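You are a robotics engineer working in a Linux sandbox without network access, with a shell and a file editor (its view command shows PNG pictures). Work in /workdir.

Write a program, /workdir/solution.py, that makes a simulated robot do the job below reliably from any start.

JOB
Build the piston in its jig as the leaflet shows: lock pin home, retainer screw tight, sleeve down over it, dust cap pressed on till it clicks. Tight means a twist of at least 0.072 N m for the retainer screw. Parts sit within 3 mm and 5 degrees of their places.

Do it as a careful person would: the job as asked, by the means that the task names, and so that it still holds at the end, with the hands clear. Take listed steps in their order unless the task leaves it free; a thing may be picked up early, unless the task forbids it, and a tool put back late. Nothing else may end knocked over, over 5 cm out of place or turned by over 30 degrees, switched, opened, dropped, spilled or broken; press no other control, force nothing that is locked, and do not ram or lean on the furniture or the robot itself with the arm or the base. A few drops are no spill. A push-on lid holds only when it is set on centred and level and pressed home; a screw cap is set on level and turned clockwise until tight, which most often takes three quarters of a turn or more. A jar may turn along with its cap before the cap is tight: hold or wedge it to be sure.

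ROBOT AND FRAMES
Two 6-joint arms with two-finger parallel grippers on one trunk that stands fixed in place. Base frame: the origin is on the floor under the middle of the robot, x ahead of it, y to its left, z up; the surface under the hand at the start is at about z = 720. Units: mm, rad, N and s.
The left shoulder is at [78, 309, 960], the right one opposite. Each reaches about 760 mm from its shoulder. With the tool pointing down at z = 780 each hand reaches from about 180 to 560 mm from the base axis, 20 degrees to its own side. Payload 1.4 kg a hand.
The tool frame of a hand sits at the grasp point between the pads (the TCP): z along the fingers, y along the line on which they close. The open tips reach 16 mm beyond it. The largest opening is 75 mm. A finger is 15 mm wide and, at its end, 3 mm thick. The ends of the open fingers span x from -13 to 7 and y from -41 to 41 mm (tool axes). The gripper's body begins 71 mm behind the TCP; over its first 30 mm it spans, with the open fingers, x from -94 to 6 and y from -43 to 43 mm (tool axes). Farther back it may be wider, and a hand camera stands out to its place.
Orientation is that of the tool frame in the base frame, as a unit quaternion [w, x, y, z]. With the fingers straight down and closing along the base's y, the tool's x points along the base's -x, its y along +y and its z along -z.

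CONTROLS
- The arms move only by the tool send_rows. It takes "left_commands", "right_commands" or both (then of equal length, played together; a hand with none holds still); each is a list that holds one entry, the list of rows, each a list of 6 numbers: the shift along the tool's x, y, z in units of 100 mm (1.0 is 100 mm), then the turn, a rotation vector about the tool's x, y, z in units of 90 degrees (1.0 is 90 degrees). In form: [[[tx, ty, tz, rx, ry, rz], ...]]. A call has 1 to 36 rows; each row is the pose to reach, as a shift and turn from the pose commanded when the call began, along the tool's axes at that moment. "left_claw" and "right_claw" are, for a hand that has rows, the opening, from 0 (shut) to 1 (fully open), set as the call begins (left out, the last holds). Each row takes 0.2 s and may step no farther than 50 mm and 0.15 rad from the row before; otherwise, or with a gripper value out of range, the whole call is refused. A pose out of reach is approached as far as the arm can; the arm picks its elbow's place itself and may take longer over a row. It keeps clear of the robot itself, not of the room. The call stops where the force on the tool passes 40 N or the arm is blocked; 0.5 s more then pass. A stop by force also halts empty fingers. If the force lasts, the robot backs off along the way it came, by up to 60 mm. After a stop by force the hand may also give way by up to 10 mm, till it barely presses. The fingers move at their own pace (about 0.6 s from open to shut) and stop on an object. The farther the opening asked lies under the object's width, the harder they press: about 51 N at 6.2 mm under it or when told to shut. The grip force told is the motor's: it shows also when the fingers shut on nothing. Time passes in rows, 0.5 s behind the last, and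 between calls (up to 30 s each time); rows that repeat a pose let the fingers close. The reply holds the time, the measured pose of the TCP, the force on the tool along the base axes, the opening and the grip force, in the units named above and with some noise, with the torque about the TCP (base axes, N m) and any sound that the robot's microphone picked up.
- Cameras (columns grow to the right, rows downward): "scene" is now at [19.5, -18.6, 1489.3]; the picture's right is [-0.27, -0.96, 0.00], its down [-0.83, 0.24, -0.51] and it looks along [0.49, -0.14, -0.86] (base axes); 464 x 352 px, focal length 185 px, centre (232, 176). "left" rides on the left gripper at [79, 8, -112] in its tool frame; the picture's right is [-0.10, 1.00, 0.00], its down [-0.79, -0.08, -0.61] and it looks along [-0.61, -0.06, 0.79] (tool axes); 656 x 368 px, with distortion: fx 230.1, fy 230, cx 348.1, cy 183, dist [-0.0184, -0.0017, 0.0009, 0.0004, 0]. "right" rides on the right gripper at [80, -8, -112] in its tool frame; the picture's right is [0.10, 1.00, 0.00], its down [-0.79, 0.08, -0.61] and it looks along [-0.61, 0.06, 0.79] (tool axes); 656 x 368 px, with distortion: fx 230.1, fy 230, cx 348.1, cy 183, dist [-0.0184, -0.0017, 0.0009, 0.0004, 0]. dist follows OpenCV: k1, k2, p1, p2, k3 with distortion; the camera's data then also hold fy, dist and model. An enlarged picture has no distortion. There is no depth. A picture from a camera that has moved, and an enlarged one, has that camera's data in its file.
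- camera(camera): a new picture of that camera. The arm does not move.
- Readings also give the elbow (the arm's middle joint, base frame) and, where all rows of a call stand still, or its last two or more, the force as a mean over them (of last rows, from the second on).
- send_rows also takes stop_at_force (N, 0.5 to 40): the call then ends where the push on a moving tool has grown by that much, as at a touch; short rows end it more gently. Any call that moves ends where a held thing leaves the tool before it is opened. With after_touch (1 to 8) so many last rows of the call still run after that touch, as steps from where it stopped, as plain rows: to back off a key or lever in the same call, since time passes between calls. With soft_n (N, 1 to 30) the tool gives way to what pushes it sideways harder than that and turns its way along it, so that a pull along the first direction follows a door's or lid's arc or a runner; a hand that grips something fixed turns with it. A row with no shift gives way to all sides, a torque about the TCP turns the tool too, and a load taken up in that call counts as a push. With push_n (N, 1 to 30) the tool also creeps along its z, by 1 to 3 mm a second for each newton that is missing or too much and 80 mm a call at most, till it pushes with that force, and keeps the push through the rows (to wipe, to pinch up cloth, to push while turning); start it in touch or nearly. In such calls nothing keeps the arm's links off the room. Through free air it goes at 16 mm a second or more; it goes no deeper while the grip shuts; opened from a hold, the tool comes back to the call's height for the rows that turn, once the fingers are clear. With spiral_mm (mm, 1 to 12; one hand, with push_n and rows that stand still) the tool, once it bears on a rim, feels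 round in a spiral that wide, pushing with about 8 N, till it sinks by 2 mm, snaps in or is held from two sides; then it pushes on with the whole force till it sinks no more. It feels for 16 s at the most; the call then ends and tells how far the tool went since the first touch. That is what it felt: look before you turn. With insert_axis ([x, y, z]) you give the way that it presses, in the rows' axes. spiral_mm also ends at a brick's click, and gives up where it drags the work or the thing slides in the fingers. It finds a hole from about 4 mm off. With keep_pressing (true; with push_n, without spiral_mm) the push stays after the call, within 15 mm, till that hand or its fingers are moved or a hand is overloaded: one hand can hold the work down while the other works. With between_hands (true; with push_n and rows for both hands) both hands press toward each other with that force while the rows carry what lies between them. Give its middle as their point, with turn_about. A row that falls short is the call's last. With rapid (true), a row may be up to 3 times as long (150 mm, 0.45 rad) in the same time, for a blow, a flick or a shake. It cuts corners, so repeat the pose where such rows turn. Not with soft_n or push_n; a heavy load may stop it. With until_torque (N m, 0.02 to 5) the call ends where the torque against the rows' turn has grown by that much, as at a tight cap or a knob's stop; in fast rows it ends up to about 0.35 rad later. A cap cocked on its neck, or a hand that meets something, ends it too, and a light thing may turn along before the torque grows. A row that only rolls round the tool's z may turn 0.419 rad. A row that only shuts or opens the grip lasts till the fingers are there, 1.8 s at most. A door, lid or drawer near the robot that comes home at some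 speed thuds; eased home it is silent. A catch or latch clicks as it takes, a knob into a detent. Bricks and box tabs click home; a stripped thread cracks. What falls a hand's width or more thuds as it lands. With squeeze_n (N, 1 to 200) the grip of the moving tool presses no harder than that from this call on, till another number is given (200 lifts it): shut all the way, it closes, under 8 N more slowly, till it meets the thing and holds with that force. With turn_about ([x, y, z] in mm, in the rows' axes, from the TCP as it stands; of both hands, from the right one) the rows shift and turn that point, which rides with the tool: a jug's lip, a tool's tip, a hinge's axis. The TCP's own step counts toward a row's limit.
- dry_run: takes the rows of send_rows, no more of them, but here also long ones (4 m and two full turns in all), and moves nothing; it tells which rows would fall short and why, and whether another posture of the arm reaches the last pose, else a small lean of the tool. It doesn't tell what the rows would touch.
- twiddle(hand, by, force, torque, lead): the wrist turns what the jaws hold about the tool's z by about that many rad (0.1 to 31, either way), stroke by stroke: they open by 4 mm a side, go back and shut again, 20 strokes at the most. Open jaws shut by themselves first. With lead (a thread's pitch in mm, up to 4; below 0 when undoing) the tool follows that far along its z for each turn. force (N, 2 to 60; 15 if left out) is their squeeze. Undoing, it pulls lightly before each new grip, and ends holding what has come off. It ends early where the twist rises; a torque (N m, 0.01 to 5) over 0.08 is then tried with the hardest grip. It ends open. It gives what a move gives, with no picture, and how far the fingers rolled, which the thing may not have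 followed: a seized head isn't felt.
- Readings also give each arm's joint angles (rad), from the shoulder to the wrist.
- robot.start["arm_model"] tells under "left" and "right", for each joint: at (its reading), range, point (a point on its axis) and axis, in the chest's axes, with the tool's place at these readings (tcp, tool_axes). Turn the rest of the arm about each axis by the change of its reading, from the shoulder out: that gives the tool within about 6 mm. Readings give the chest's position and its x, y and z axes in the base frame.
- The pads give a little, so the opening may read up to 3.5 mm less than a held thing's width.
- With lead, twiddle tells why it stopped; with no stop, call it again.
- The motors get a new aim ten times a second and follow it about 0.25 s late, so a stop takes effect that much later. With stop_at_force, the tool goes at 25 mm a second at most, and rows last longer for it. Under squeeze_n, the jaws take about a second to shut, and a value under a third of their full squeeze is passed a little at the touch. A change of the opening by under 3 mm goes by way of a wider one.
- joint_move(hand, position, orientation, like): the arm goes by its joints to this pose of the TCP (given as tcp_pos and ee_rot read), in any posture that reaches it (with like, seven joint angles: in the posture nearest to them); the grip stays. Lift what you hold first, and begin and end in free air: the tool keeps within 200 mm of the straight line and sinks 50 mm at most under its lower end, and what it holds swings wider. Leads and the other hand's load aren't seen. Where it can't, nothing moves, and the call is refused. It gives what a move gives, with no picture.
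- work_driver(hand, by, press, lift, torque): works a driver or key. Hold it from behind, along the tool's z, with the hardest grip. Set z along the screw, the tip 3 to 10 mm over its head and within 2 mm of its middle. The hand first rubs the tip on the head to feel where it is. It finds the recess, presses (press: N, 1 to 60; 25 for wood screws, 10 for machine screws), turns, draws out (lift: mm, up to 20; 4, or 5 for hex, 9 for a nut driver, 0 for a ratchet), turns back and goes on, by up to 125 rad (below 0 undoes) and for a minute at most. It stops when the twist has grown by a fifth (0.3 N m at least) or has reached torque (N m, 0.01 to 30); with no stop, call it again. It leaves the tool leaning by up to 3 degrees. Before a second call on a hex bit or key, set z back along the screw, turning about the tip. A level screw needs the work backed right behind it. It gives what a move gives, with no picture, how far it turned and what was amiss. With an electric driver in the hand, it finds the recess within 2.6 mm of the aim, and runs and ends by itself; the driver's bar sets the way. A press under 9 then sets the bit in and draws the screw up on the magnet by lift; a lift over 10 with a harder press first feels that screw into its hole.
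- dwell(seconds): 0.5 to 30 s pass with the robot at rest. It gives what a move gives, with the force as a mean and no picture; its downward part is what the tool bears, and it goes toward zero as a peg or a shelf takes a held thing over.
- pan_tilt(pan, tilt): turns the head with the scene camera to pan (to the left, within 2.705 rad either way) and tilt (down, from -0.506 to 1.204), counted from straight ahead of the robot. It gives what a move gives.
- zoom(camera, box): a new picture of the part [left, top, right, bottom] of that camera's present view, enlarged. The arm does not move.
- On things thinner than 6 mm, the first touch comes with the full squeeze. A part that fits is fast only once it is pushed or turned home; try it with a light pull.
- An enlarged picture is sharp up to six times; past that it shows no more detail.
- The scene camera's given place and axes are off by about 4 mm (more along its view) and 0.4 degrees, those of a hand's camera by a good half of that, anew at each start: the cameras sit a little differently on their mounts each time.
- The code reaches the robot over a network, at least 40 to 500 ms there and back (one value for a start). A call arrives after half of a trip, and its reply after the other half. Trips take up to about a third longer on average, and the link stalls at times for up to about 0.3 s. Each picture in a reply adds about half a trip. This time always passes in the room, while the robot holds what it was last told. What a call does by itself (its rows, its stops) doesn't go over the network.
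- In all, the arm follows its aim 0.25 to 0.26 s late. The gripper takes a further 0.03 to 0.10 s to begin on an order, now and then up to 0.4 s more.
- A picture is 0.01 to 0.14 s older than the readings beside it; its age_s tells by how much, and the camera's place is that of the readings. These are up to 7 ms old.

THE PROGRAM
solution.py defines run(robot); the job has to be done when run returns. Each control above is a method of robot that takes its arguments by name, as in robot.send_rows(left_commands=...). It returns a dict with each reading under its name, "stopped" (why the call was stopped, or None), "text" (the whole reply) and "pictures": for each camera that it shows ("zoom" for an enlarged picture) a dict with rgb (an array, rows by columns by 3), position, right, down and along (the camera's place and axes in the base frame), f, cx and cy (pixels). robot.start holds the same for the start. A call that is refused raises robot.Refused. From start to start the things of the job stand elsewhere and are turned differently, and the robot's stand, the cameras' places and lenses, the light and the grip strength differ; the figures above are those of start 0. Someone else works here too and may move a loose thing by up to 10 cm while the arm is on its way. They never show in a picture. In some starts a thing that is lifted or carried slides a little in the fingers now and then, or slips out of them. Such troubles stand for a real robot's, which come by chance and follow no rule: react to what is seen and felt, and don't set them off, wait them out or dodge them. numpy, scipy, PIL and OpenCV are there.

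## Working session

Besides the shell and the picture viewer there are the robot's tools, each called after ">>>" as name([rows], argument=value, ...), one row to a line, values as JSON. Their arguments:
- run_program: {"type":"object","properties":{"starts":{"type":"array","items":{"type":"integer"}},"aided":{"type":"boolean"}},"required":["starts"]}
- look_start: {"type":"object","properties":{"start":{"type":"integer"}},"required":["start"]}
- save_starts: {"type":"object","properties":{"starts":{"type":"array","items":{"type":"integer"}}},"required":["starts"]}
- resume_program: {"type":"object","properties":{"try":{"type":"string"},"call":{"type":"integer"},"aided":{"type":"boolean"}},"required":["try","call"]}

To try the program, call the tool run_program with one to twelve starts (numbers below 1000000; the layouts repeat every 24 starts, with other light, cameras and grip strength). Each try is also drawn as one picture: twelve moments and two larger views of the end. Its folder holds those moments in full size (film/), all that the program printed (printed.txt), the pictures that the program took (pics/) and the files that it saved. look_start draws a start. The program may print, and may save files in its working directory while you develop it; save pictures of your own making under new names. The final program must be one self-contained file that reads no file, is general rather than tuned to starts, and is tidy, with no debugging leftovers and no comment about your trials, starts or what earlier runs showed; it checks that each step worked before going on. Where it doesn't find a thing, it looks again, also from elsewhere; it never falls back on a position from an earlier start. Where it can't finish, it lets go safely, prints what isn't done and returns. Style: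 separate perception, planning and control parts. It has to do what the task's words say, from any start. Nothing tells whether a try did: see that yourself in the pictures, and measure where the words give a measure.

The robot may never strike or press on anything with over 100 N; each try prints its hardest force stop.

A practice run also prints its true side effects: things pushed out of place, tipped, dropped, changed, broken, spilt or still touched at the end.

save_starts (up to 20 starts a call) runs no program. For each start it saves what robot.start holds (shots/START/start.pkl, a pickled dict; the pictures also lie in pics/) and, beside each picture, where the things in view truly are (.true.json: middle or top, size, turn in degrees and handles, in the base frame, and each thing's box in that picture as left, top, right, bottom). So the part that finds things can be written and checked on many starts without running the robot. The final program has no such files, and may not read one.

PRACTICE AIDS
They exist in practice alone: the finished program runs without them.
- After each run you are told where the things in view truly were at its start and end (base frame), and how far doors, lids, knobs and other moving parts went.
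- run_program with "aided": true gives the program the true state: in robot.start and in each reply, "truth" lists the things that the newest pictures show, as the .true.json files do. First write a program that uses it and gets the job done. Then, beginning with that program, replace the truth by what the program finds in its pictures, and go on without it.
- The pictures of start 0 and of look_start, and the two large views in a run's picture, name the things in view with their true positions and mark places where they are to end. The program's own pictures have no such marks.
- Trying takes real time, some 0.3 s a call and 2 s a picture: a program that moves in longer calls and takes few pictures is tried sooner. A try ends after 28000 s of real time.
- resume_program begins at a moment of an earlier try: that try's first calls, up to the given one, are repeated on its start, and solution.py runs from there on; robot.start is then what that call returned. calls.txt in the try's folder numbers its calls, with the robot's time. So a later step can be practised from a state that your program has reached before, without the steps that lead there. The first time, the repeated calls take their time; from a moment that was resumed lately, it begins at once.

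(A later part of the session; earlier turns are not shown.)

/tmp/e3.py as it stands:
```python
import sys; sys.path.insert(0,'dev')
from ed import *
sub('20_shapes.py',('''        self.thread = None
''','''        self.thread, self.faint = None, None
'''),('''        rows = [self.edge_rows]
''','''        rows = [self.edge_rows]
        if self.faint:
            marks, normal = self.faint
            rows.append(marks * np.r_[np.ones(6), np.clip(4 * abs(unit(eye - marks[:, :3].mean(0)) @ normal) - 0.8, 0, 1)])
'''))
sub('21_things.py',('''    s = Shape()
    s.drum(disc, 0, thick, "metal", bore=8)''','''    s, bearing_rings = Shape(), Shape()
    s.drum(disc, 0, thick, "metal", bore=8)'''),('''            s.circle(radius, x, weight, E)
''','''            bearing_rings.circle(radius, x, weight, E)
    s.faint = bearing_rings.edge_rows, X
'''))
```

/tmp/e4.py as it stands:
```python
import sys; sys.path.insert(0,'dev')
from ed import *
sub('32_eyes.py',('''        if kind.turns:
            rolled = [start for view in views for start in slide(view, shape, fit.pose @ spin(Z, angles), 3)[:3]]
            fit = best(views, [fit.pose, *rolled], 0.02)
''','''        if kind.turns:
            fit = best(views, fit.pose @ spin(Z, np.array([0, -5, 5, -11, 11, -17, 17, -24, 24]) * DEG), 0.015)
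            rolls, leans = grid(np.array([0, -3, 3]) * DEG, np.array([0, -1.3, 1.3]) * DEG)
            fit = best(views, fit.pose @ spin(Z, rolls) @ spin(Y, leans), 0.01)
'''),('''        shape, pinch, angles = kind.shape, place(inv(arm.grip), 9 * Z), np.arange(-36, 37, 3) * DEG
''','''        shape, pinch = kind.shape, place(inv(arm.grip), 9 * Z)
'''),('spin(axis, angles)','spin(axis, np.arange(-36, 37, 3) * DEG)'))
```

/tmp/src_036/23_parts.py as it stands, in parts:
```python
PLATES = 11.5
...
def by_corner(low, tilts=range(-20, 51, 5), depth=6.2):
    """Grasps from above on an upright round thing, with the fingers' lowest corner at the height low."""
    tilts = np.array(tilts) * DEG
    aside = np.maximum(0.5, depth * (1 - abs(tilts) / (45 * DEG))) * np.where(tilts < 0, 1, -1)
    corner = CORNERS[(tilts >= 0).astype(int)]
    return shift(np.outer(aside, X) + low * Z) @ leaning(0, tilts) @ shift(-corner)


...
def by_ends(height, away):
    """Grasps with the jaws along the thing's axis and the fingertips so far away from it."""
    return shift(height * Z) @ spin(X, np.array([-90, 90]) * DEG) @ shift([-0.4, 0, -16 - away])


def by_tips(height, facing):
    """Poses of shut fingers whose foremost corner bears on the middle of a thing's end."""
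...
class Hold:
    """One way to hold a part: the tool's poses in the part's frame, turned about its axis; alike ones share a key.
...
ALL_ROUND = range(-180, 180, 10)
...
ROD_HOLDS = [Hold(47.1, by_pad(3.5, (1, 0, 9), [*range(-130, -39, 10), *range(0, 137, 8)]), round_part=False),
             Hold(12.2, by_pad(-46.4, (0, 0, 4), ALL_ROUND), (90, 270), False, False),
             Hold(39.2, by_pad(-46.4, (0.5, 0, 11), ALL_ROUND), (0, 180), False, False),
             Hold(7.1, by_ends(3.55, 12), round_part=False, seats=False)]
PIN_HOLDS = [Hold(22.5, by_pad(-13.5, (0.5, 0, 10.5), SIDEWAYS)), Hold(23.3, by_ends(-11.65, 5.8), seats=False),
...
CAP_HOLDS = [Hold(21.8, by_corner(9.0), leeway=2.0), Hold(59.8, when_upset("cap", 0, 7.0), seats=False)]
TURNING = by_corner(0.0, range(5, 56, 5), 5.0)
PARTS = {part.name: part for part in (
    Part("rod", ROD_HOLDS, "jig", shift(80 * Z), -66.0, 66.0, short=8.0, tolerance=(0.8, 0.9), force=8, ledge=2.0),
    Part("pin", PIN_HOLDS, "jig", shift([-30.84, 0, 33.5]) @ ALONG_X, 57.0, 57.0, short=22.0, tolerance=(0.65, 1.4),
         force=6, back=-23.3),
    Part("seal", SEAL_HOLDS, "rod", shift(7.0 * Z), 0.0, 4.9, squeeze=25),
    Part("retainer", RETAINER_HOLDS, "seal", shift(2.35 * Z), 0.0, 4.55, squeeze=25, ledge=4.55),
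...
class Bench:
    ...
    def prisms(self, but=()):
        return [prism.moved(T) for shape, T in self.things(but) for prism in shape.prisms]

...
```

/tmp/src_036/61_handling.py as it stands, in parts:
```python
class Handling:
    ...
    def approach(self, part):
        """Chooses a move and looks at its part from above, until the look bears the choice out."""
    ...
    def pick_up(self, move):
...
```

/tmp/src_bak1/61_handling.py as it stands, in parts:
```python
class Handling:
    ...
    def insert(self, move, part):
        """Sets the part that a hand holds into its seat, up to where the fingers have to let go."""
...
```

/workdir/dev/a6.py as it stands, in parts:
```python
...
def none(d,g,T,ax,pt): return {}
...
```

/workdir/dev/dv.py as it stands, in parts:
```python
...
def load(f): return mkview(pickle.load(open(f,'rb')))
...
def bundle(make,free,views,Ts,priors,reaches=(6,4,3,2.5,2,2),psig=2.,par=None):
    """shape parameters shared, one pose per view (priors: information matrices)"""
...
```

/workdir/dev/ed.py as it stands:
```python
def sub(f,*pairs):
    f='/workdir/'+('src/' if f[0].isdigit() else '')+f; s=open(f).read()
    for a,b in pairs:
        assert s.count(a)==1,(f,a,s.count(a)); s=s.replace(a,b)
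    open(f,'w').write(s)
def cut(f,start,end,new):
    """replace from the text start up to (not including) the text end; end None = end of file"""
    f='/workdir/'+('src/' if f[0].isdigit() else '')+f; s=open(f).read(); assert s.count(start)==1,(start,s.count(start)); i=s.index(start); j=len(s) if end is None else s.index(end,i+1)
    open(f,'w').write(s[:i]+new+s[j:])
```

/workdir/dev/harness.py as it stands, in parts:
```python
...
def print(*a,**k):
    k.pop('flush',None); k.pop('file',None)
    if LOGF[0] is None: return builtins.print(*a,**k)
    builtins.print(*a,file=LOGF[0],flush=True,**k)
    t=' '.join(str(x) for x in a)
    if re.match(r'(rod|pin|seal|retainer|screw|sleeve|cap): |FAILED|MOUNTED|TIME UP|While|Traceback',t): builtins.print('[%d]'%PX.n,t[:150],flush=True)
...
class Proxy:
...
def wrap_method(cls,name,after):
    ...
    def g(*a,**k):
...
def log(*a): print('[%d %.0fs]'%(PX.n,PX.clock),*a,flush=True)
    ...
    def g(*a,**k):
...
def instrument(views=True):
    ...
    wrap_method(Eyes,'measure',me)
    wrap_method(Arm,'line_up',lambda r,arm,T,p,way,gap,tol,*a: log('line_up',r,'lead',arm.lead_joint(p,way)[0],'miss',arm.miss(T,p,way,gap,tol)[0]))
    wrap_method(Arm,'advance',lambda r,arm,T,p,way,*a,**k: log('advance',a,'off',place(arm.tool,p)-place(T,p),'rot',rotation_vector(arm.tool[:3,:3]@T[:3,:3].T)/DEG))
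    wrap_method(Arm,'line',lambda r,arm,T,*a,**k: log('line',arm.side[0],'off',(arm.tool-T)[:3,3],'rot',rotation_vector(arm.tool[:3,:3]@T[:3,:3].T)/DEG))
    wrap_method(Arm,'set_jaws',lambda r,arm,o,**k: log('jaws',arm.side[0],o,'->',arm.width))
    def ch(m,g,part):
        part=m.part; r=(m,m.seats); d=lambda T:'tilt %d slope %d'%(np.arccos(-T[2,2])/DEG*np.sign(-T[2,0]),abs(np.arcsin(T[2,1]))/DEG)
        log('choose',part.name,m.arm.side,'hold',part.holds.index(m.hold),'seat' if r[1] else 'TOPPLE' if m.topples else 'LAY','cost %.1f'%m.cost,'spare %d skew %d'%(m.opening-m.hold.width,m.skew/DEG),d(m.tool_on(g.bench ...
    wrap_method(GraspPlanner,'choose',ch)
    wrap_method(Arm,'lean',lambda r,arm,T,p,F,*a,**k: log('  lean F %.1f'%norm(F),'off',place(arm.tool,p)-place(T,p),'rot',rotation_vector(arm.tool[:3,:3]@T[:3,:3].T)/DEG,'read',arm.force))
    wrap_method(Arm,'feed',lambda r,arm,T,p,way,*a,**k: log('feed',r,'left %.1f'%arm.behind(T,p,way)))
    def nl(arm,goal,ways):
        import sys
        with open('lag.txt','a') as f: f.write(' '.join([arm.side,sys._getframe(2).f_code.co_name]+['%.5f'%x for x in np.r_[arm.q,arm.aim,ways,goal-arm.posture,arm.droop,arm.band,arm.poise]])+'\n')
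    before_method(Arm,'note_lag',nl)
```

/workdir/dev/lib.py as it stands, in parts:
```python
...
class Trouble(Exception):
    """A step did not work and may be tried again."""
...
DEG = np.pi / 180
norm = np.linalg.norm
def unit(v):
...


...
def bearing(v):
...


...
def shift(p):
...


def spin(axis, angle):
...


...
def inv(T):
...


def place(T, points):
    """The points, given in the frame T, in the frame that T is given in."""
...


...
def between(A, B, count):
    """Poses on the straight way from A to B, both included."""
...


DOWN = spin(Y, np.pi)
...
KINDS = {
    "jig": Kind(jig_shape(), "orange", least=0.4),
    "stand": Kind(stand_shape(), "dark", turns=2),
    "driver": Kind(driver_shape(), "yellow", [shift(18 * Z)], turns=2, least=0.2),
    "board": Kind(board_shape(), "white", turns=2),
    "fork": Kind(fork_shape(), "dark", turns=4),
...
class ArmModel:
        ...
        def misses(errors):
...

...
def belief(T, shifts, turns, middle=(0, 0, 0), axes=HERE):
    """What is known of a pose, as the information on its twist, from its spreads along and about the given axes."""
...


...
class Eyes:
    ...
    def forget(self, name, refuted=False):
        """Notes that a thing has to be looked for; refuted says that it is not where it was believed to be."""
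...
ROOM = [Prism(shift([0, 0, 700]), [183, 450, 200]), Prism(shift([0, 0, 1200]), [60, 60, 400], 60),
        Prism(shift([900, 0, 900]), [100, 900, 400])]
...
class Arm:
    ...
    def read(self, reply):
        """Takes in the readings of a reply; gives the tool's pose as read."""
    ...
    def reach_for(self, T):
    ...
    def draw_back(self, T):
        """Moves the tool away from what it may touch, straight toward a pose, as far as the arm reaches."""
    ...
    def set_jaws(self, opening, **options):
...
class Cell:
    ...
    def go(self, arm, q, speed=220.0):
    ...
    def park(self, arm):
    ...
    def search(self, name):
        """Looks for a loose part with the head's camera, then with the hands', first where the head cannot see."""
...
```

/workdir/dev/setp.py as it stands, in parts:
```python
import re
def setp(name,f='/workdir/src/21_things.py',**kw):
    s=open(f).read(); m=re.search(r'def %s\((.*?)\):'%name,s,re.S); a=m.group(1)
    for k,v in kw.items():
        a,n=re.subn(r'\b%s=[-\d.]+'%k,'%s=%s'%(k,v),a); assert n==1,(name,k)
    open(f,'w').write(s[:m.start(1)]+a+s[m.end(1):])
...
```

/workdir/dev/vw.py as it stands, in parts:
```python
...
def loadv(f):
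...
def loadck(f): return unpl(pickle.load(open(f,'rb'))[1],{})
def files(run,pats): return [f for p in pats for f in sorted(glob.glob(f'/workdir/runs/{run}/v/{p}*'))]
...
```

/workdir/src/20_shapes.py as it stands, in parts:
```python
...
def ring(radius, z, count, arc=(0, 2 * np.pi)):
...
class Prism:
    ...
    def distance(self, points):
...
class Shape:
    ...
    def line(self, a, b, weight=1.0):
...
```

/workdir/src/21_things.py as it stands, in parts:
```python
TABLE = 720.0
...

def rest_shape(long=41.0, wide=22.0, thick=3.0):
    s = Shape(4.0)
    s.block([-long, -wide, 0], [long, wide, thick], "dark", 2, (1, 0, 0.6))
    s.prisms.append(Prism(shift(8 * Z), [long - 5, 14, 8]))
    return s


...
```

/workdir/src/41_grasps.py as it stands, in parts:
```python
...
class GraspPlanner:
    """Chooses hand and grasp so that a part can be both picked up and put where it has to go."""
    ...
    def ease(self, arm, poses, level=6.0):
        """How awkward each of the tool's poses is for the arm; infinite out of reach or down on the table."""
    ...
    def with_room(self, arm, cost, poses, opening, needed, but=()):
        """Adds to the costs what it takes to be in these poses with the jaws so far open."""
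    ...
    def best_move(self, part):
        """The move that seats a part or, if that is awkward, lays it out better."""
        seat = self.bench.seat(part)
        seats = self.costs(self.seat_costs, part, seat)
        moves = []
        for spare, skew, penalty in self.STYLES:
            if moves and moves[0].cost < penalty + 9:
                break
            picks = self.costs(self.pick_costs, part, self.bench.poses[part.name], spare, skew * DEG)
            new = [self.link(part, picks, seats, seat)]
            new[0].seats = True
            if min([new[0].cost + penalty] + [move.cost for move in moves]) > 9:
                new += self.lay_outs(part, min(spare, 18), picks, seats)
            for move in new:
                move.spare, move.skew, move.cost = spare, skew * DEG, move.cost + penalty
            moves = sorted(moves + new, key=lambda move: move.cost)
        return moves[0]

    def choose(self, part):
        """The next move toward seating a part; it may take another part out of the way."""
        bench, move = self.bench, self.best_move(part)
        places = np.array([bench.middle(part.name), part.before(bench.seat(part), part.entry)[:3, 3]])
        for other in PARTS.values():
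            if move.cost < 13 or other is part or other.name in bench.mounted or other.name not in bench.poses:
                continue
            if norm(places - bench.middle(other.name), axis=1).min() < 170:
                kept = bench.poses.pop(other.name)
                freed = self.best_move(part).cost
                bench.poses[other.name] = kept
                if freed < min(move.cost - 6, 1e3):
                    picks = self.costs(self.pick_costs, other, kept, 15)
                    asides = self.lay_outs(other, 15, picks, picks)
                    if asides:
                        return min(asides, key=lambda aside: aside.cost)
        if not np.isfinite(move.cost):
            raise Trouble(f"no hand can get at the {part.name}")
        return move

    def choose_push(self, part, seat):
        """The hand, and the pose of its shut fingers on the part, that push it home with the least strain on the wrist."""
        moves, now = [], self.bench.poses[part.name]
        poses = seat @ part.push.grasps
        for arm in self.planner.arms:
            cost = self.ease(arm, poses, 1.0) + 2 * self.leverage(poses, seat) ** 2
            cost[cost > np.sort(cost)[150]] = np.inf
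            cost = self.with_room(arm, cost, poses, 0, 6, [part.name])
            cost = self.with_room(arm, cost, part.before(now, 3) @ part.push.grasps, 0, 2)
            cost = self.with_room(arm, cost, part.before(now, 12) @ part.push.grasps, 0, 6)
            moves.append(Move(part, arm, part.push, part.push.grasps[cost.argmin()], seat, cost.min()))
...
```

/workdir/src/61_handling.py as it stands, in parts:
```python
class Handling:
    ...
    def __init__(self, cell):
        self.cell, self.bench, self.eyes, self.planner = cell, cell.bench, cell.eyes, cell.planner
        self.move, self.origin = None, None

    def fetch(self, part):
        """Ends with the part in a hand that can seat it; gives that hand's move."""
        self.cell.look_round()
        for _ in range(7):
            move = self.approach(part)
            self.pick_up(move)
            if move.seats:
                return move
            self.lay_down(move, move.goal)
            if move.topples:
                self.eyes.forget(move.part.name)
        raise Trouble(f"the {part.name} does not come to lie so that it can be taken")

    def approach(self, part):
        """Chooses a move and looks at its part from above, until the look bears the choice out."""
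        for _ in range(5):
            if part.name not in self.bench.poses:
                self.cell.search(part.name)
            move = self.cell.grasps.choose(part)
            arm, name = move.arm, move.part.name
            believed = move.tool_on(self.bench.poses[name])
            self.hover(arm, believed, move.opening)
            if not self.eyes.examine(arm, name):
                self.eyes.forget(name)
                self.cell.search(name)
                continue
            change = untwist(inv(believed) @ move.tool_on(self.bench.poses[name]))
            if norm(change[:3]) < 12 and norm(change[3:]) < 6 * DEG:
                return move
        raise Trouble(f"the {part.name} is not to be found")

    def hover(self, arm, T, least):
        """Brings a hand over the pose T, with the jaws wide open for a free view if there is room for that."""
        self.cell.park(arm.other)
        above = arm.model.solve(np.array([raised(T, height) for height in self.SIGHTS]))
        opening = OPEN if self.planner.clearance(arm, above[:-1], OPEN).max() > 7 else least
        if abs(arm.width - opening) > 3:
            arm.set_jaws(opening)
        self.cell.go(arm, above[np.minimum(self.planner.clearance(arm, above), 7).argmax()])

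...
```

View /tmp/a.png

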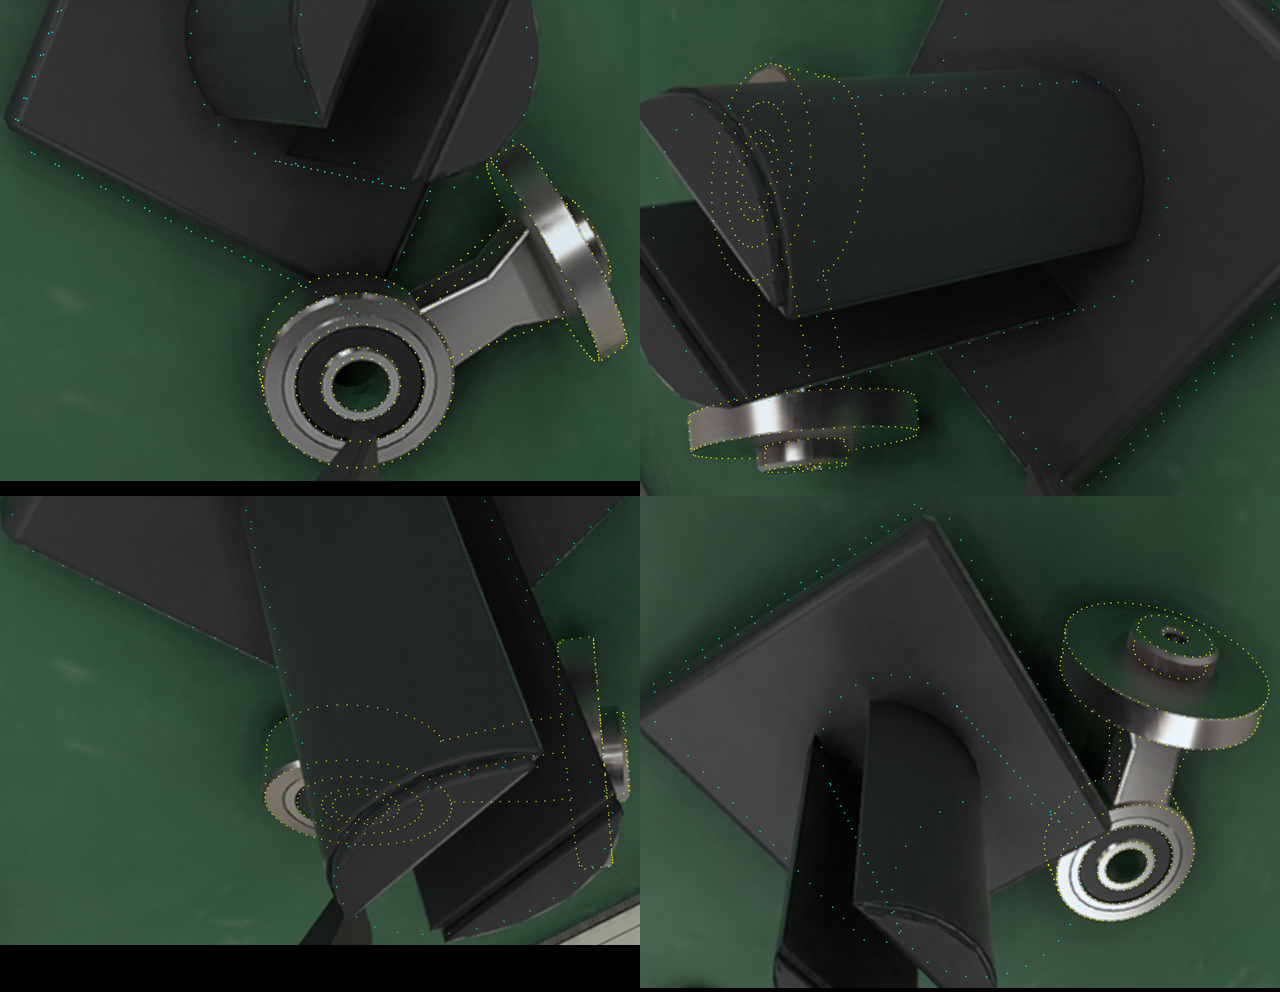

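```bash
cd /workdir/dev; cat > t71.py <<'EOF'
from vw import *
for name,make,free,par in (('rest',rest_shape,['long','wide','thick'],dict(thick=5.5,wide=20.5)),('fork',fork_shape,['half','thick','post','height'],{})):
    V=[];Ts=[]
    for px,f in pickle.load(open('/tmp/%s.pkl'%name,'rb'))[:24]:
        v,_=loadv(f); T=[T for s,T in v.screens if s is KINDS[name].shape][0]; v.screens=[x for x in v.screens if x[0] is not KINDS[name].shape]
        T=T.copy(); T[2,3]=720; V.append(v); Ts.append(T)
    bundle(make,free,V,Ts,[belief(T,np.array([2,2,1.]),np.array([.01,.01,.02])) for T in Ts],par=par)
EOF
python3 t71.py; cat ../src/24_arm_model.py | sed -n 1,102p; cat e4.py; cat e3.py
```

```text
rest_shape long=41.39, wide=21.90, thick=3.59 
  sd [0.16 0.11 0.15] edges [0.62 0.65 0.56 0.8  0.83 0.77 0.79 0.78 0.62 0.78 0.76 0.77 0.77 0.87 0.87 0.87 0.87 0.76 0.82 0.76 0.77 0.82 0.76 0.73]
fork_shape half=35.81, thick=5.71, post=17.58, height=75.13 
  sd [0.11 0.13 0.06 0.19] edges [0.65 0.78 0.76 0.72 0.76 0.76 0.76 0.75 0.78 0.79 0.49 0.73 0.76 0.45 0.64 0.73 0.73 0.49 0.65 0.73 0.73 0.73]
NO_BALLS = np.zeros((0, 4))


def hand_balls(opening):
    """Balls (x, y, z, radius) that cover a hand, in the tool's frame; the fingertips are covered closely."""
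    balls = [[x, y, -88, 26] for x in (-76, -44, -12) for y in (-26, 26)]
    balls += [[-44, 0, z, 36] for z in (-115, -145)] + [[86, 0, -120, 26], [48, 0, -124, 16], [18, 0, -128, 16]]
    for side in (-1, 1):
        finger = [[x, 1.3, 14.7, 1.3] for x in (5.3, -0.5, -5.5)] + [[x, 1.9, 9, 1.9] for x in (4.7, -3, -10.5)]
        finger += [[x, 2.6, 2, 2.6] for x in (4, -6, -15)] + [[x, 3.5, -7, 3.5] for x in (3, -9, -21)]
        finger += [[x, 5.5, -18, 5.5] for x in (1, -14, -28)] + [[x, 8, -33, 8] for x in (-1, -19, -37)]
        finger += [[x, 14, -55, 14] for x in (-6, -29, -52)] + [[-73, 14, -60, 13]] + [[-87, y, -59, 9.5] for y in (7, 21)]
        finger += [[z - 13.5, 4, z, 4] for z in (-24, -35, -46)]
        balls += [[x, side * (opening / 2 + y), z, r] for x, y, z, r in finger]
    return np.array(balls, float)


class ArmModel:
    """Where an arm truly is for given readings. Its errors are learned from the hand's pictures of the jig."""

    SLACK = np.array([0.15, 0.08, 0, 0, 0.09, 0.09]) * DEG
    SAG = np.array([0, 0, 0, 1, 1, 1]) * 5.8e-3 * DEG
    SPREAD = np.r_[np.array([1, 1, 1.2, 2.5, 2.5, 2.5]) * DEG, [15] * 3, [DEG] * 3, [2] * 3, [0.5 * DEG] * 3]
    SCATTER = np.array([0.06, 0.06, 0.06, 0.1, 0.1, 0.1]) * DEG
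    WEIGHT_AT = np.array([-35.0, 0, -110])

    def __init__(self, kinematics, mount):
        self.kinematics, self.mount = kinematics, mount
        self.errors = np.zeros(18)
        self.trim = np.zeros(6)
        self.sights = []

    def chain(self, q, errors=None):
        """The true pose of the tool, and each joint's axis and a point on it."""
        errors = self.errors + np.r_[self.trim, np.zeros(12)] if errors is None else errors
        T, axes, points = self.kinematics.chain(q)
        lever = np.sum(axes * np.cross(Z, place(T, self.WEIGHT_AT)[..., None, :] - points), -1)
        T, axes, points = self.kinematics.chain(q + errors[:6] + self.SAG * lever)
        base = shift(400 * X + 800 * Z) @ twist(errors[6:12]) @ shift(-400 * X - 800 * Z)
        return base @ T @ twist(errors[12:]), axes, place(base, points)

    def tool(self, q):
        return self.chain(q)[0]

    def solve(self, T, rounds=3):
        """The posture that truly brings the tool to a pose, or to each of a stack of poses; NaN if out of reach."""
        q = self.kinematics.solve(T)
        guess = np.where(np.isnan(q), [0, 1, -1, -0.5, 0, 0], q)
        for _ in range(rounds):
            q = self.kinematics.solve(T @ inv(self.tool(guess)) @ self.kinematics.pose(guess))
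            guess = np.where(np.isnan(q), guess, q)
        return q

    def balls(self, q, opening, extra=NO_BALLS):
        """Centres and radii of the balls that cover the arm, its hand and what that holds."""
        T, axes, points = self.chain(q)
        shoulder, elbow, wrist, neck = (points[..., i, :] for i in (1, 2, 3, 4))
        bend = elbow + 60 * unit(np.cross(wrist - elbow, axes[..., 2, :]))
        arm = [(shoulder + t * (elbow - shoulder), 58) for t in (0.3, 0.65, 1)]
        arm += [(bend + t * (wrist - bend), r) for t, r in ((0.15, 60), (0.4, 45), (0.6, 42), (0.8, 42), (1, 45))]
        arm += [(neck, 45), (neck + 55 * axes[..., 4, :], 48)]
        hand = np.vstack([hand_balls(opening), extra])
        centres = np.concatenate([np.stack([c for c, _ in arm], -2), place(T, hand[:, :3])], -2)
        return centres, np.r_[[r for _, r in arm], hand[:, 3]]

    def motion(self, q, point):
        """Shift of a point of the room that rides with the tool, and the tool's turn, for a turn of each joint."""
        return self.kinematics.jacobian(q, place(inv(self.tool(q)), point))

    def doubt(self, q, point, scale=1.0):
        """Covariance of that shift and turn, as the joints' play leaves it."""
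        J = self.motion(q, point) * self.SCATTER
        return (J @ J.T + np.diag([0.15] * 3 + [0.0003] * 3) ** 2) * scale ** 2

    def learn(self, q, camera, jig, information):
        """Takes in a camera pose that was measured on the jig, with the information on the jig's apparent pose."""
        covariance = np.linalg.inv(information + 1e-4 * np.eye(6)) + self.doubt(q, jig[:3, 3])
        self.sights.append((q, inv(camera) @ jig, np.linalg.cholesky(np.linalg.inv(covariance)).T))
        postures, seen, roots = (np.array(column) for column in zip(*self.sights))

        def misses(errors):
            off = untwist(inv(jig) @ self.chain(postures, errors)[0] @ self.mount @ seen)
            return (roots @ off[..., None])[..., 0]

        weights = np.ones((len(postures), 1))
        for _ in range(5):
            miss = misses(self.errors)
            changes = [(misses(self.errors + 1e-3 * step) - miss) * weights for step in np.diag(self.SPREAD)]
            J = np.reshape(changes, (18, -1)).T * 1e3
            pull = J.T @ (miss * weights).ravel() + self.errors / self.SPREAD
            self.errors = self.errors - self.SPREAD * np.linalg.solve(J.T @ J + np.eye(18), pull)
            weights = (1 + (misses(self.errors) ** 2).mean(1, keepdims=True) / 6) ** -0.5
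        self.trim = np.zeros(6)

    def set_true(self, q, T):
        """Trims the joints' errors so that this posture gives that pose of the tool."""
        for _ in range(2):
            A = self.tool(q)
            miss = np.r_[T[:3, 3] - A[:3, 3], rotation_vector(T[:3, :3] @ A[:3, :3].T)]
            weights = np.repeat([10, 500], 3)
            J = self.kinematics.jacobian(q) * weights[:, None]
            self.trim = self.trim + np.linalg.solve(J.T @ J + 1e4 * np.eye(6), J.T @ (miss * weights))
START=int(os.getcwd().split('start')[-1]) if 'start' in os.getcwd() else -1
# part: (angle from upright or None, where)
DROPS={1:{'seal':(140,'way'),'screw':(None,'way'),'cap':(150,'way')},
       10:{'rod':(None,'board'),'retainer':(140,'way'),'sleeve':(70,'way')},
       4:{'pin':(None,'board'),'retainer':(10,'board'),'sleeve':(165,'way')},
       2:{'seal':(10,'board'),'screw':(None,'plate'),'cap':(10,'plate')}}
def test_drop(job,move,angle,where):
    cell=job.cell; arm=move.arm; b=job.bench; part=move.part; kind=KINDS[part.name]; rng=np.random.default_rng(START+len(part.name))
    a=place(job.handling.origin,kind.middle); j=b.poses['jig'][:3,3]; best=None
    for k in range(60):
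        if where=='way': spot=a+(j-a)*rng.uniform(.15,.55)+rng.normal(0,15+k,3)
        elif where=='board': spot=place(b.poses['board'],[rng.uniform(-90,90),rng.choice([-1,1])*(45+0.2*min(kind.radius,40)),0])
        else: spot=place(b.poses['jig'],[rng.uniform(-55,20),np.sign(a[1]-j[1])*(65+(0.2*kind.radius if kind.radius>15 else -12)),0])
        spot[2]=TABLE+kind.radius+45+k*1.5
        n=1500; R=Rotation.random(n,random_state=k).as_matrix() if angle is not None else rotation(np.outer(rng.uniform(-3,3,n),Z)+rng.normal(0,.2,(n,3)))@(arm.tool@arm.grip)[:3,:3]
        P=frame(R,spot)@shift(-kind.middle); q=arm.model.solve(P@inv(arm.grip),1)
        err=abs(np.arccos(P[:,2,2])/DEG-angle) if angle is not None else np.zeros(n)
        ok=(arm.kinematics.slack(q)>.15)&(err<12+k/2)
        if ok.any():
            q=q[ok]; good=cell.planner.clearance(arm,q)>18
            if good.any(): q=q[good]; best=q[norm((q-arm.posture)*LEVERS,axis=1).argmin()]; break
    if best is None: log('no drop pose'); return
    cell.go(arm,best,150); T=arm.tool@arm.grip
    log('TEST DROP',part.name,place(T,kind.middle),'axis',T[:3,2])
    job.eyes.last_seen[part.name]=np.r_[place(T,kind.middle)[:2],TABLE]; arm.load=None; arm.set_jaws(OPEN)
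    raise Trouble('test drop')
def dev_run(robot,ck=None,only=None,drops={}):
    LOGF[0]=open('log.txt','w'); px=proxy(robot); job=Job(px); drops=dict(drops)
    if ck:
        c=restore(ck); job.cell=c; job.bench=c.bench; job.eyes=c.eyes; job.handling=Handling(c)
    instrument(); t0=time.time()
    f0=Handling.fetch
    def fetch(h,part):
        m=f0(h,part)
        if part.name in drops: test_drop(job,m,*drops.pop(part.name))
        return m
    Handling.fetch=fetch
    wrap_method(Eyes,'examine',lambda r,e,arm,name,**k: k and log('   truth',[(t['name'],t.get('middle'),t.get('turn')) for t in PX.truth.values() if name in t['name']]))
    try:
        if not ck: job.cell.wake(); save('woken',job.cell)
        failed=False
        for part in PARTS.values():
            if part.name in job.bench.mounted or only and part.name not in only: continue
            if failed:
                if part.name not in drops: continue
                for k in range(4):
                    try:
                        if k: job.recover(part)
                        m=job.handling.fetch(part); log('FETCHED',part.name); job.handling.lay_down(m,job.handling.origin); break
                    except job.troubles as t: print(part.name,t)
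                continue
            try: job.mount(part)
            except job.troubles as t:
                print('FAILED',part.name,t); failed=True; job.withdraw(); continue
            save(part.name,job.cell); print('== real %.0f'%(time.time()-t0))
        job.withdraw()
    except TimeUp: print('TIME UP')
    except Exception: traceback.print_exc(file=__import__('sys').stdout)
    print('MOUNTED',job.bench.mounted,'t %.0f'%PX.clock)
def run(robot):
    dev_run(robot,drops=DROPS.get(START,{}))
START=int(os.getcwd().split('start')[-1]) if 'start' in os.getcwd() else -1
def dev_run(robot,ck=None,only=None):
    LOGF[0]=open('log.txt','w'); px=proxy(robot); job=Job(px)
    if ck:
        c=restore(ck); job.cell=c; job.bench=c.bench; job.eyes=c.eyes; job.handling=Handling(c)
    instrument(); t0=time.time()
    try:
        if not ck: job.cell.wake(); save('woken',job.cell)
        for part in PARTS.values():
            if part.name in job.bench.mounted or only and part.name not in only: continue
            try: job.mount(part)
            except job.troubles as t:
                print('FAILED',part.name,t); break
            save(part.name,job.cell); print('== real %.0f'%(time.time()-t0))
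        job.withdraw()
    except TimeUp: print('TIME UP')
    except Exception: print(traceback.format_exc()); builtins.print(traceback.format_exc()[-900:])
    print('MOUNTED',job.bench.mounted,'t %.0f'%PX.clock)
def run(robot):
    dev_run(robot)
```

```bash
cd /workdir/dev; cat > t72.py <<'EOF'
import glob,re,sys
rows=[]
for d in sorted(glob.glob('/workdir/runs/03[0-9]_*')):
    try: L=open(d+'/log.txt').read().split('\n')
    except: continue
    cur=None
    for l in L:
        m=re.search(r'choose (\w+) (\w+) hold (\d) (\w+) cost ([\d.]+) spare (\d+)',l)
        if m: cur=[float(m.group(5)),d.split('/')[-1],m.group(1),m.group(3),m.group(4),m.group(6),'-']; rows.append(cur)
        if cur and ('do not get round' in l or 'did not shut' in l): cur[-1]='MISS'; cur=None
        if cur and '  load ' in l: cur[-1]='ok'; cur=None
import collections
for lo,hi in ((0,6),(6,9),(9,11),(11,13),(13,16),(16,99)):
    print(lo,hi,collections.Counter(r[-1] for r in rows if lo<=r[0]<hi))
for r in sorted(rows):
    if r[0]>12 or r[-1]=='MISS': print(*r)
EOF
python3 t72.py
```

```text
0 6 Counter({'ok': 319, '-': 11, 'MISS': 3})
6 9 Counter({'ok': 53, '-': 11, 'MISS': 1})
9 11 Counter({'ok': 9, 'MISS': 1, '-': 1})
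11 13 Counter({'ok': 3, '-': 2, 'MISS': 1})
13 16 Counter({'MISS': 2})
16 99 Counter({'ok': 2, 'MISS': 1})
2.6 034_start51 cap 0 seat 17 MISS
3.3 032_start14 screw 0 seat 18 MISS
5.0 034_start34 screw 0 seat 18 MISS
8.4 031_start57 pin 1 LAY 17 MISS
9.5 031_start48 screw 1 seat 18 MISS
12.1 032_start14 screw 1 LAY 18 -
12.1 036_start116 screw 3 LAY 17 -
12.1 036_start116 screw 3 LAY 17 ok
12.2 031_start48 screw 1 LAY 18 MISS
13.7 036_start119 rod 0 LAY 11 MISS
15.8 036_start119 rod 3 LAY 18 MISS
16.0 031_start52 rod 1 LAY 34 ok
16.5 035_start76 rod 1 LAY 34 ok
16.6 036_start119 rod 0 seat 11 MISS
```

```bash
cd /workdir; cat > /tmp/e7.py <<'EOF'
import sys; sys.path.insert(0,'dev')
from ed import *
sub('21_things.py',('def rest_shape(long=41.0, wide=22.0, thick=3.0)','def rest_shape(long=41.4, wide=22.0, thick=3.6)'))
sub('23_parts.py',('''ALL_ROUND, (0, 0, 4)'''.replace('ALL_ROUND, (0, 0, 4)','(0, 0, 4), ALL_ROUND), (90, 270), False, False),'),'(0, 0, 4), ALL_ROUND), (90, 270), False, False, 4.0),'),
 ('Hold(7.1, by_ends(3.55, 12), round_part=False, seats=False)]','Hold(7.1, by_ends(3.55, 12), round_part=False, seats=False, leeway=4.5)]'),
 ('''TURNING = by_corner(0.0, range(5, 56, 5), 5.0)
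''','''TURNING = by_corner(0.0, range(5, 56, 5), 5.0)
SWEEPING = Hold(0.0, by_tips(0, DOWN)[::5], range(0, 360, 30)).grasps
'''))
sub('41_grasps.py',('''        if not np.isfinite(move.cost):
            raise Trouble(f"no hand can get at the {part.name}")
        return move

    def choose_push''','''        return move

    def free_ways(self, part, length):
        """The headings in which a lying part can be swept that far, each with the cost of where it then lies."""
        shape, middle = KINDS[part.name].shape, self.bench.middle(part.name)
        skin, ways = place(self.bench.poses[part.name], np.vstack([shape.skin, shape.spots])), []
        for heading in spin(Z, np.arange(0, 360, 30) * DEG) if skin[:, 2].min() < TABLE + PLATES + 4 else []:
            swept = skin + np.linspace(0, length, 10)[:, None, None] * heading[:3, 0]
            gaps = np.min([prism.distance(swept).min(1) for prism in self.bench.prisms([part.name]) + ROOM], 0)
            end = (middle + length * heading[:3, 0])[:2]
            if gaps[0] > -4.5 and gaps.min() > min(gaps[0], 0) - 2:
                ways.append((heading, norm(end - np.clip(end, [320, -350], [480, 350])) / 15 - min(gaps[-1], 40) / 5))
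        return ways

    def choose_sweep(self, part, length=45, lead=14):
        """A hand, and the poses between which its shut fingers sweep a part to a freer spot; None if there is none."""
        kind, middle, best = KINDS[part.name], self.bench.middle(part.name), (np.inf, None)
        for (heading, at_end), share in itertools.product(self.free_ways(part, length), (0, -0.5, 0.5)):
            skin = place(inv(shift(middle) @ heading) @ self.bench.poses[part.name], kind.shape.skin)
            met = skin[abs(skin[:, 1] - share * kind.radius) < 0.25 * kind.radius]
            for arm in self.planner.arms if len(met) else []:
                start = middle + place(heading, [met[:, 0].min() - lead, share * kind.radius, skin[:, 2].min() + 1.5])
                poses, way = shift(start) @ SWEEPING, (lead + length) * heading[:3, 0]
                cost = (self.ease(arm, poses, 1.0) + self.ease(arm, shift(way) @ poses, 1.0)) / 2 + 5 * abs(share) + at_end
                cost[cost > best[0]] = np.inf
                for step, but in ((0, []), (24 * Z, []), (way / 3, [part.name]), (way / 1.5, [part.name]), (way, [part.name])):
                    cost = self.with_room(arm, cost, shift(6 * Z + step) @ poses, 0, 5, but)
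                if cost.min() < best[0]:
                    best = cost.min(), (arm, poses[cost.argmin()], shift(way) @ poses[cost.argmin()])
        return best[1]

    def choose_push'''))
sub('61_handling.py',('''        self.move, self.origin = None, None
''','''        self.move, self.origin = None, None
        self.misses = dict.fromkeys(PARTS, 0)
'''),('''            move = self.approach(part)
            self.pick_up(move)
''','''            move = self.approach(part)
            self.misses[move.part.name] += 1
            self.pick_up(move)
            self.misses[move.part.name] = 0
'''),('''        for _ in range(5):
            if part.name not in self.bench.poses:''','''        for _ in range(6):
            if part.name not in self.bench.poses:'''),('''            arm, name = move.arm, move.part.name
            believed''','''            arm, name = move.arm, move.part.name
            if move.cost + 7 * self.misses[name] > 18 and self.sweep(move.part):
                continue
            if not np.isfinite(move.cost):
                raise Trouble(f"no hand can get at the {name}")
            believed'''),('''    def hover(self, arm, T, least):''','''    def sweep(self, part):
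        """Pushes a part that is hard to get at to a freer spot with the shut fingers; gives whether a hand could."""
        chosen = self.cell.grasps.choose_sweep(part)
        if chosen:
            arm, start, end = chosen
            self.cell.park(arm.other)
            arm.set_jaws(0, squeeze_n=25)
            self.cell.go(arm, arm.reach_for(shift(GraspPlanner.LIFT * Z) @ start), 150)
            arm.line(start, 25, False)
            arm.line(end, 25, False)
            arm.draw_back(shift(60 * Z) @ between(end, start, 5)[1])
            self.bench.poses[part.name] = shift(0.75 * (end - start)[:3, 3]) @ self.bench.poses[part.name]
            self.misses[part.name] = 0
            self.cell.park(arm)
            self.eyes.forget(part.name)
        return bool(chosen)

    def hover(self, arm, T, least):'''))
sub('dev/harness.py',('''    wrap_method(GraspPlanner,'choose',ch)
''','''    wrap_method(GraspPlanner,'choose',ch)
    wrap_method(GraspPlanner,'choose_sweep',lambda r,g,part: log('SWEEP',part.name,*([r[0].side,'from',r[1][:3,3],'way',(r[2]-r[1])[:3,3],'z',r[1][:3,2]] if r else [None])))
'''))
EOF
python3 /tmp/e7.py; python3 build.py lib; cd dev; cat > t73.py <<'EOF'
from vw import *
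import time
c=loadck('/workdir/runs/036_start119/ck_woken.pkl'); b=c.bench
print(len(SWEEPING))
for name in PARTS:
    t=time.time(); r=c.grasps.choose_sweep(PARTS[name]); print(name,b.middle(name),*([r[0].side,'from',r[1][:3,3],'way',(r[2]-r[1])[:3,3],'z',r[1][:3,2]] if r else [None]),'%.1fs'%(time.time()-t))
v,th=loadv(files('036_start119',['005*'])[0]); b.poses['rod']=th[0][1]; name='rod'
print([(round(bearing(h[:3,0])/DEG),round(k,1)) for h,k in c.grasps.free_ways(PARTS['rod'],45)])
t=time.time(); r=c.grasps.choose_sweep(PARTS[name]); print(name,b.middle(name),*([r[0].side,'from',r[1][:3,3],'way',(r[2]-r[1])[:3,3],'z',r[1][:3,2]] if r else [None]),'%.1fs'%(time.time()-t))
EOF
python3 t73.py
```

```text
204
rod [625.19 -51.63 741.22] right from [655.67 -97.88 737.46] way [-51.1  29.5   0. ] z [ 0.64 -0.   -0.77] 1.6s
pin [415.47 140.21 729.56] left from [432.44 149.75 738.97] way [-51.1 -29.5   0. ] z [ 0.3  -0.17 -0.94] 2.2s
seal [ 444.23 -313.53  745.35] None 0.0s
retainer [ 456.07 -392.85  744.87] None 0.0s
screw [ 356.72 -371.93  727.46] right from [ 366.3  -387.82  737.76] way [-29.5  51.1   0. ] z [ 0.  0. -1.] 1.5s
sleeve [395.7  -29.39 746.25] right from [442.27 -30.76 737.86] way [-59.   0.   0.] z [ 0.09  0.15 -0.98] 2.9s
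cap [497.9  249.11 728.73] left from [520.11 287.13 738.73] way [-29.5 -51.1   0. ] z [ 0.34 -0.   -0.94] 2.2s
[(0, np.float64(7.4)), (30, np.float64(8.6)), (-120, np.float64(8.4)), (-90, np.float64(7.4)), (-60, np.float64(5.6)), (-30, np.float64(6.0))]
rod [626.82  25.22 735.82] left from [571.84   0.27 733.66] way [59.  0.  0.] z [ 0.87 -0.   -0.5 ] 1.0s
```

```bash
cd /workdir/dev; cat > t74.py <<'EOF'
from vw import *
c=loadck('/workdir/runs/036_start119/ck_woken.pkl'); b=c.bench; g=c.grasps; part=PARTS['rod']; kind=KINDS['rod']
v,th=loadv(files('036_start119',['005*'])[0]); b.poses['rod']=th[0][1]; middle=b.middle('rod'); length=45; lead=14
for (heading,at_end),share in itertools.product(g.free_ways(part,length),(0,-.5,.5)):
    skin = place(inv(shift(middle) @ heading) @ b.poses[part.name], kind.shape.skin)
    met = skin[abs(skin[:, 1] - share * kind.radius) < 0.25 * kind.radius]
    for arm in c.arms if len(met) else []:
        start = middle + place(heading, [met[:, 0].min() - lead, share * kind.radius, skin[:, 2].min() + 1.5])
        poses, way = shift(start) @ SWEEPING, (lead + length) * heading[:3, 0]
        cost = (g.ease(arm, poses, 1.0) + g.ease(arm, shift(way) @ poses, 1.0)) / 2 + 5 * abs(share) + at_end; n=[np.isfinite(cost).sum()]
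        for step, but in ((0, []), (24 * Z, []), (way / 3, [part.name]), (way / 1.5, [part.name]), (way, [part.name])):
            cost = g.with_room(arm, cost, shift(6 * Z + step) @ poses, 0, 5, but); n.append(np.isfinite(cost).sum())
        print(round(bearing(heading[:3,0])/DEG),share,arm.side,start,np.array(n),'%.1f'%cost.min())
EOF
python3 t74.py
```

```text
0 0 left [585.99  25.22 721.52] [14  0  0  0  0  0] inf
0 0 right [585.99  25.22 721.52] [8 0 0 0 0 0] inf
0 -0.5 left [583.31   4.55 721.52] [12  4  4  3  1  1] 13.8
0 -0.5 right [583.31   4.55 721.52] [12  3  3  2  2  2] 13.8
0 0.5 left [608.91  45.88 721.52] [11  0  0  0  0  0] inf
0 0.5 right [608.91  45.88 721.52] [5 0 0 0 0 0] inf
30 0 left [582.92  -0.13 721.52] [16  5  5  3  0  0] inf
30 0 right [582.92  -0.13 721.52] [10  1  1  1  0  0] inf
30 -0.5 left [594.04 -17.57 721.52] [12  4  4  3  1  0] inf
30 -0.5 right [594.04 -17.57 721.52] [11  2  2  1  0  0] inf
30 0.5 left [593.17  29.65 721.52] [16  0  0  0  0  0] inf
30 0.5 right [593.17  29.65 721.52] [6 0 0 0 0 0] inf
-120 0 left [653.67  71.73 721.52] [15  4  4  2  1  0] inf
-120 0 right [653.67  71.73 721.52] [4 0 0 0 0 0] inf
-120 -0.5 left [634.72  80.23 721.52] [19  6  6  1  0  0] inf
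-120 -0.5 right [634.72  80.23 721.52] [6 0 0 0 0 0] inf
-120 0.5 left [669.96  58.6  721.52] [10  1  1  1  1  0] inf
-120 0.5 right [669.96  58.6  721.52] [4 0 0 0 0 0] inf
-90 0 left [626.82  80.52 721.52] [18  5  5  2  0  0] inf
-90 0 right [626.82  80.52 721.52] [7 0 0 0 0 0] inf
-90 -0.5 left [606.15  42.26 721.52] [17  0  0  0  0  0] inf
-90 -0.5 right [606.15  42.26 721.52] [14  0  0  0  0  0] inf
-90 0.5 left [647.48  76.17 721.52] [13  4  4  3  1  1] 14.5
-90 0.5 right [647.48  76.17 721.52] [5 0 0 0 0 0] inf
-60 0 left [616.36  43.34 721.52] [9 0 0 0 0 0] inf
-60 0 right [616.36  43.34 721.52] [12  0  0  0  0  0] inf
-60 -0.5 left [596.44  36.51 721.52] [13  0  0  0  0  0] inf
-60 -0.5 right [596.44  36.51 721.52] [15  0  0  0  0  0] inf
-60 0.5 left [619.52  79.18 721.52] [13  0  0  0  0  0] inf
-60 0.5 right [619.52  79.18 721.52] [7 0 0 0 0 0] inf
-30 0 left [600.87  40.2  721.52] [11  0  0  0  0  0] inf
-30 0 right [600.87  40.2  721.52] [8 0 0 0 0 0] inf
-30 -0.5 left [587.03  24.33 721.52] [13  0  0  0  0  0] inf
-30 -0.5 right [587.03  24.33 721.52] [13  0  0  0  0  0] inf
-30 0.5 left [605.32  61.49 721.52] [12  0  0  0  0  0] inf
-30 0.5 right [605.32  61.49 721.52] [7 0 0 0 0 0] inf
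```

```bash
cd /workdir; cat > /tmp/e8.py <<'EOF'
import sys; sys.path.insert(0,'dev')
from ed import *
sub('23_parts.py',('Hold(0.0, by_tips(0, DOWN)[::5], range(0, 360, 30)).grasps','Hold(0.0, by_tips(0, DOWN), range(0, 360, 30)).grasps'))
cut('41_grasps.py','    def free_ways(self, part, length):','    def choose_push','''    def free_ways(self, part):
        """The ways along which a lying part can be swept, each with the cost of where it then lies."""
        shape, middle = KINDS[part.name].shape, self.bench.middle(part.name)
        skin, ways = place(self.bench.poses[part.name], np.vstack([shape.skin, shape.spots])), []
        for way in np.vstack([ring(45, 0, 12), ring(28, 0, 12)]) if skin[:, 2].min() < TABLE + PLATES + 4 else []:
            swept = skin + np.linspace(0, 1, 10)[:, None, None] * way
            gaps = np.min([prism.distance(swept).min(1) for prism in self.bench.prisms([part.name]) + ROOM], 0)
            end = (middle + way)[:2]
            if gaps[0] > -4.5 and gaps.min() > min(gaps[0], 0) - 2:
                ways.append((way, norm(end - np.clip(end, [320, -350], [480, 350])) / 12 - min(gaps[-1], 40) / 5))
        return sorted(ways, key=lambda item: item[1])

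    def choose_sweep(self, part, lead=14):
        """A hand, and the poses between which its shut fingers sweep a part to a freer spot; None if there is none."""
        kind, middle, best = KINDS[part.name], self.bench.middle(part.name), (np.inf, None)
        for (way, at_end), share in itertools.product(self.free_ways(part), (0, -0.5, 0.5)):
            along, way = shift(middle) @ spin(Z, bearing(way)), way + lead * unit(way)
            skin = place(inv(along) @ self.bench.poses[part.name], kind.shape.skin)
            met = skin[abs(skin[:, 1] - share * kind.radius) < 0.25 * kind.radius]
            for arm in self.planner.arms if len(met) else []:
                poses = shift(place(along, [met[:, 0].min() - lead, share * kind.radius, skin[:, 2].min() + 1.5])) @ SWEEPING
                cost = (self.ease(arm, poses, 1.0) + self.ease(arm, shift(way) @ poses, 1.0)) / 2 + 5 * abs(share) + at_end
                cost[cost > min(best[0] - 1, np.sort(cost)[120])] = np.inf
                for step, but in ((0, []), (24 * Z, []), (way / 3, [part.name]), (way / 1.5, [part.name]), (way, [part.name])):
                    cost = self.with_room(arm, cost, shift(6 * Z + step) @ poses, 0, 5, but)
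                if cost.min() < best[0]:
                    best = cost.min(), (arm, poses[cost.argmin()], shift(way) @ poses[cost.argmin()])
        return best[1]

''')
EOF
python3 /tmp/e8.py; python3 build.py lib; cd dev; sed -i '/free_ways/d' t73.py; python3 t73.py
```

```text
1008
rod [625.19 -51.63 741.22] right from [660.3  -95.01 737.44] way [-29.7  29.7   0. ] z [ 0.5  -0.   -0.87] 1.7s
pin [415.47 140.21 729.56] left from [431.52 155.91 738.97] way [-29.7 -29.7   0. ] z [ 0.3  -0.17 -0.94] 7.4s
seal [ 444.23 -313.53  745.35] None 0.0s
retainer [ 456.07 -392.85  744.87] None 0.0s
screw [ 356.72 -371.93  727.46] right from [ 361.87 -389.65  737.76] way [-10.87  40.57   0.  ] z [ 0.  0. -1.] 3.0s
sleeve [395.7  -29.39 746.25] left from [407.08  15.92 738.41] way [-15.27 -56.99   0.  ] z [ 0.25 -0.43 -0.87] 3.0s
cap [497.9  249.11 728.73] left from [528.88 279.83 738.73] way [-41.72 -41.72   0.  ] z [ 0.34 -0.   -0.94] 2.9s
rod [626.82  25.22 735.82] left from [635.69  87.23 733.33] way [-10.87 -40.57   0.  ] z [ 0.38 -0.66 -0.64] 2.6s
```

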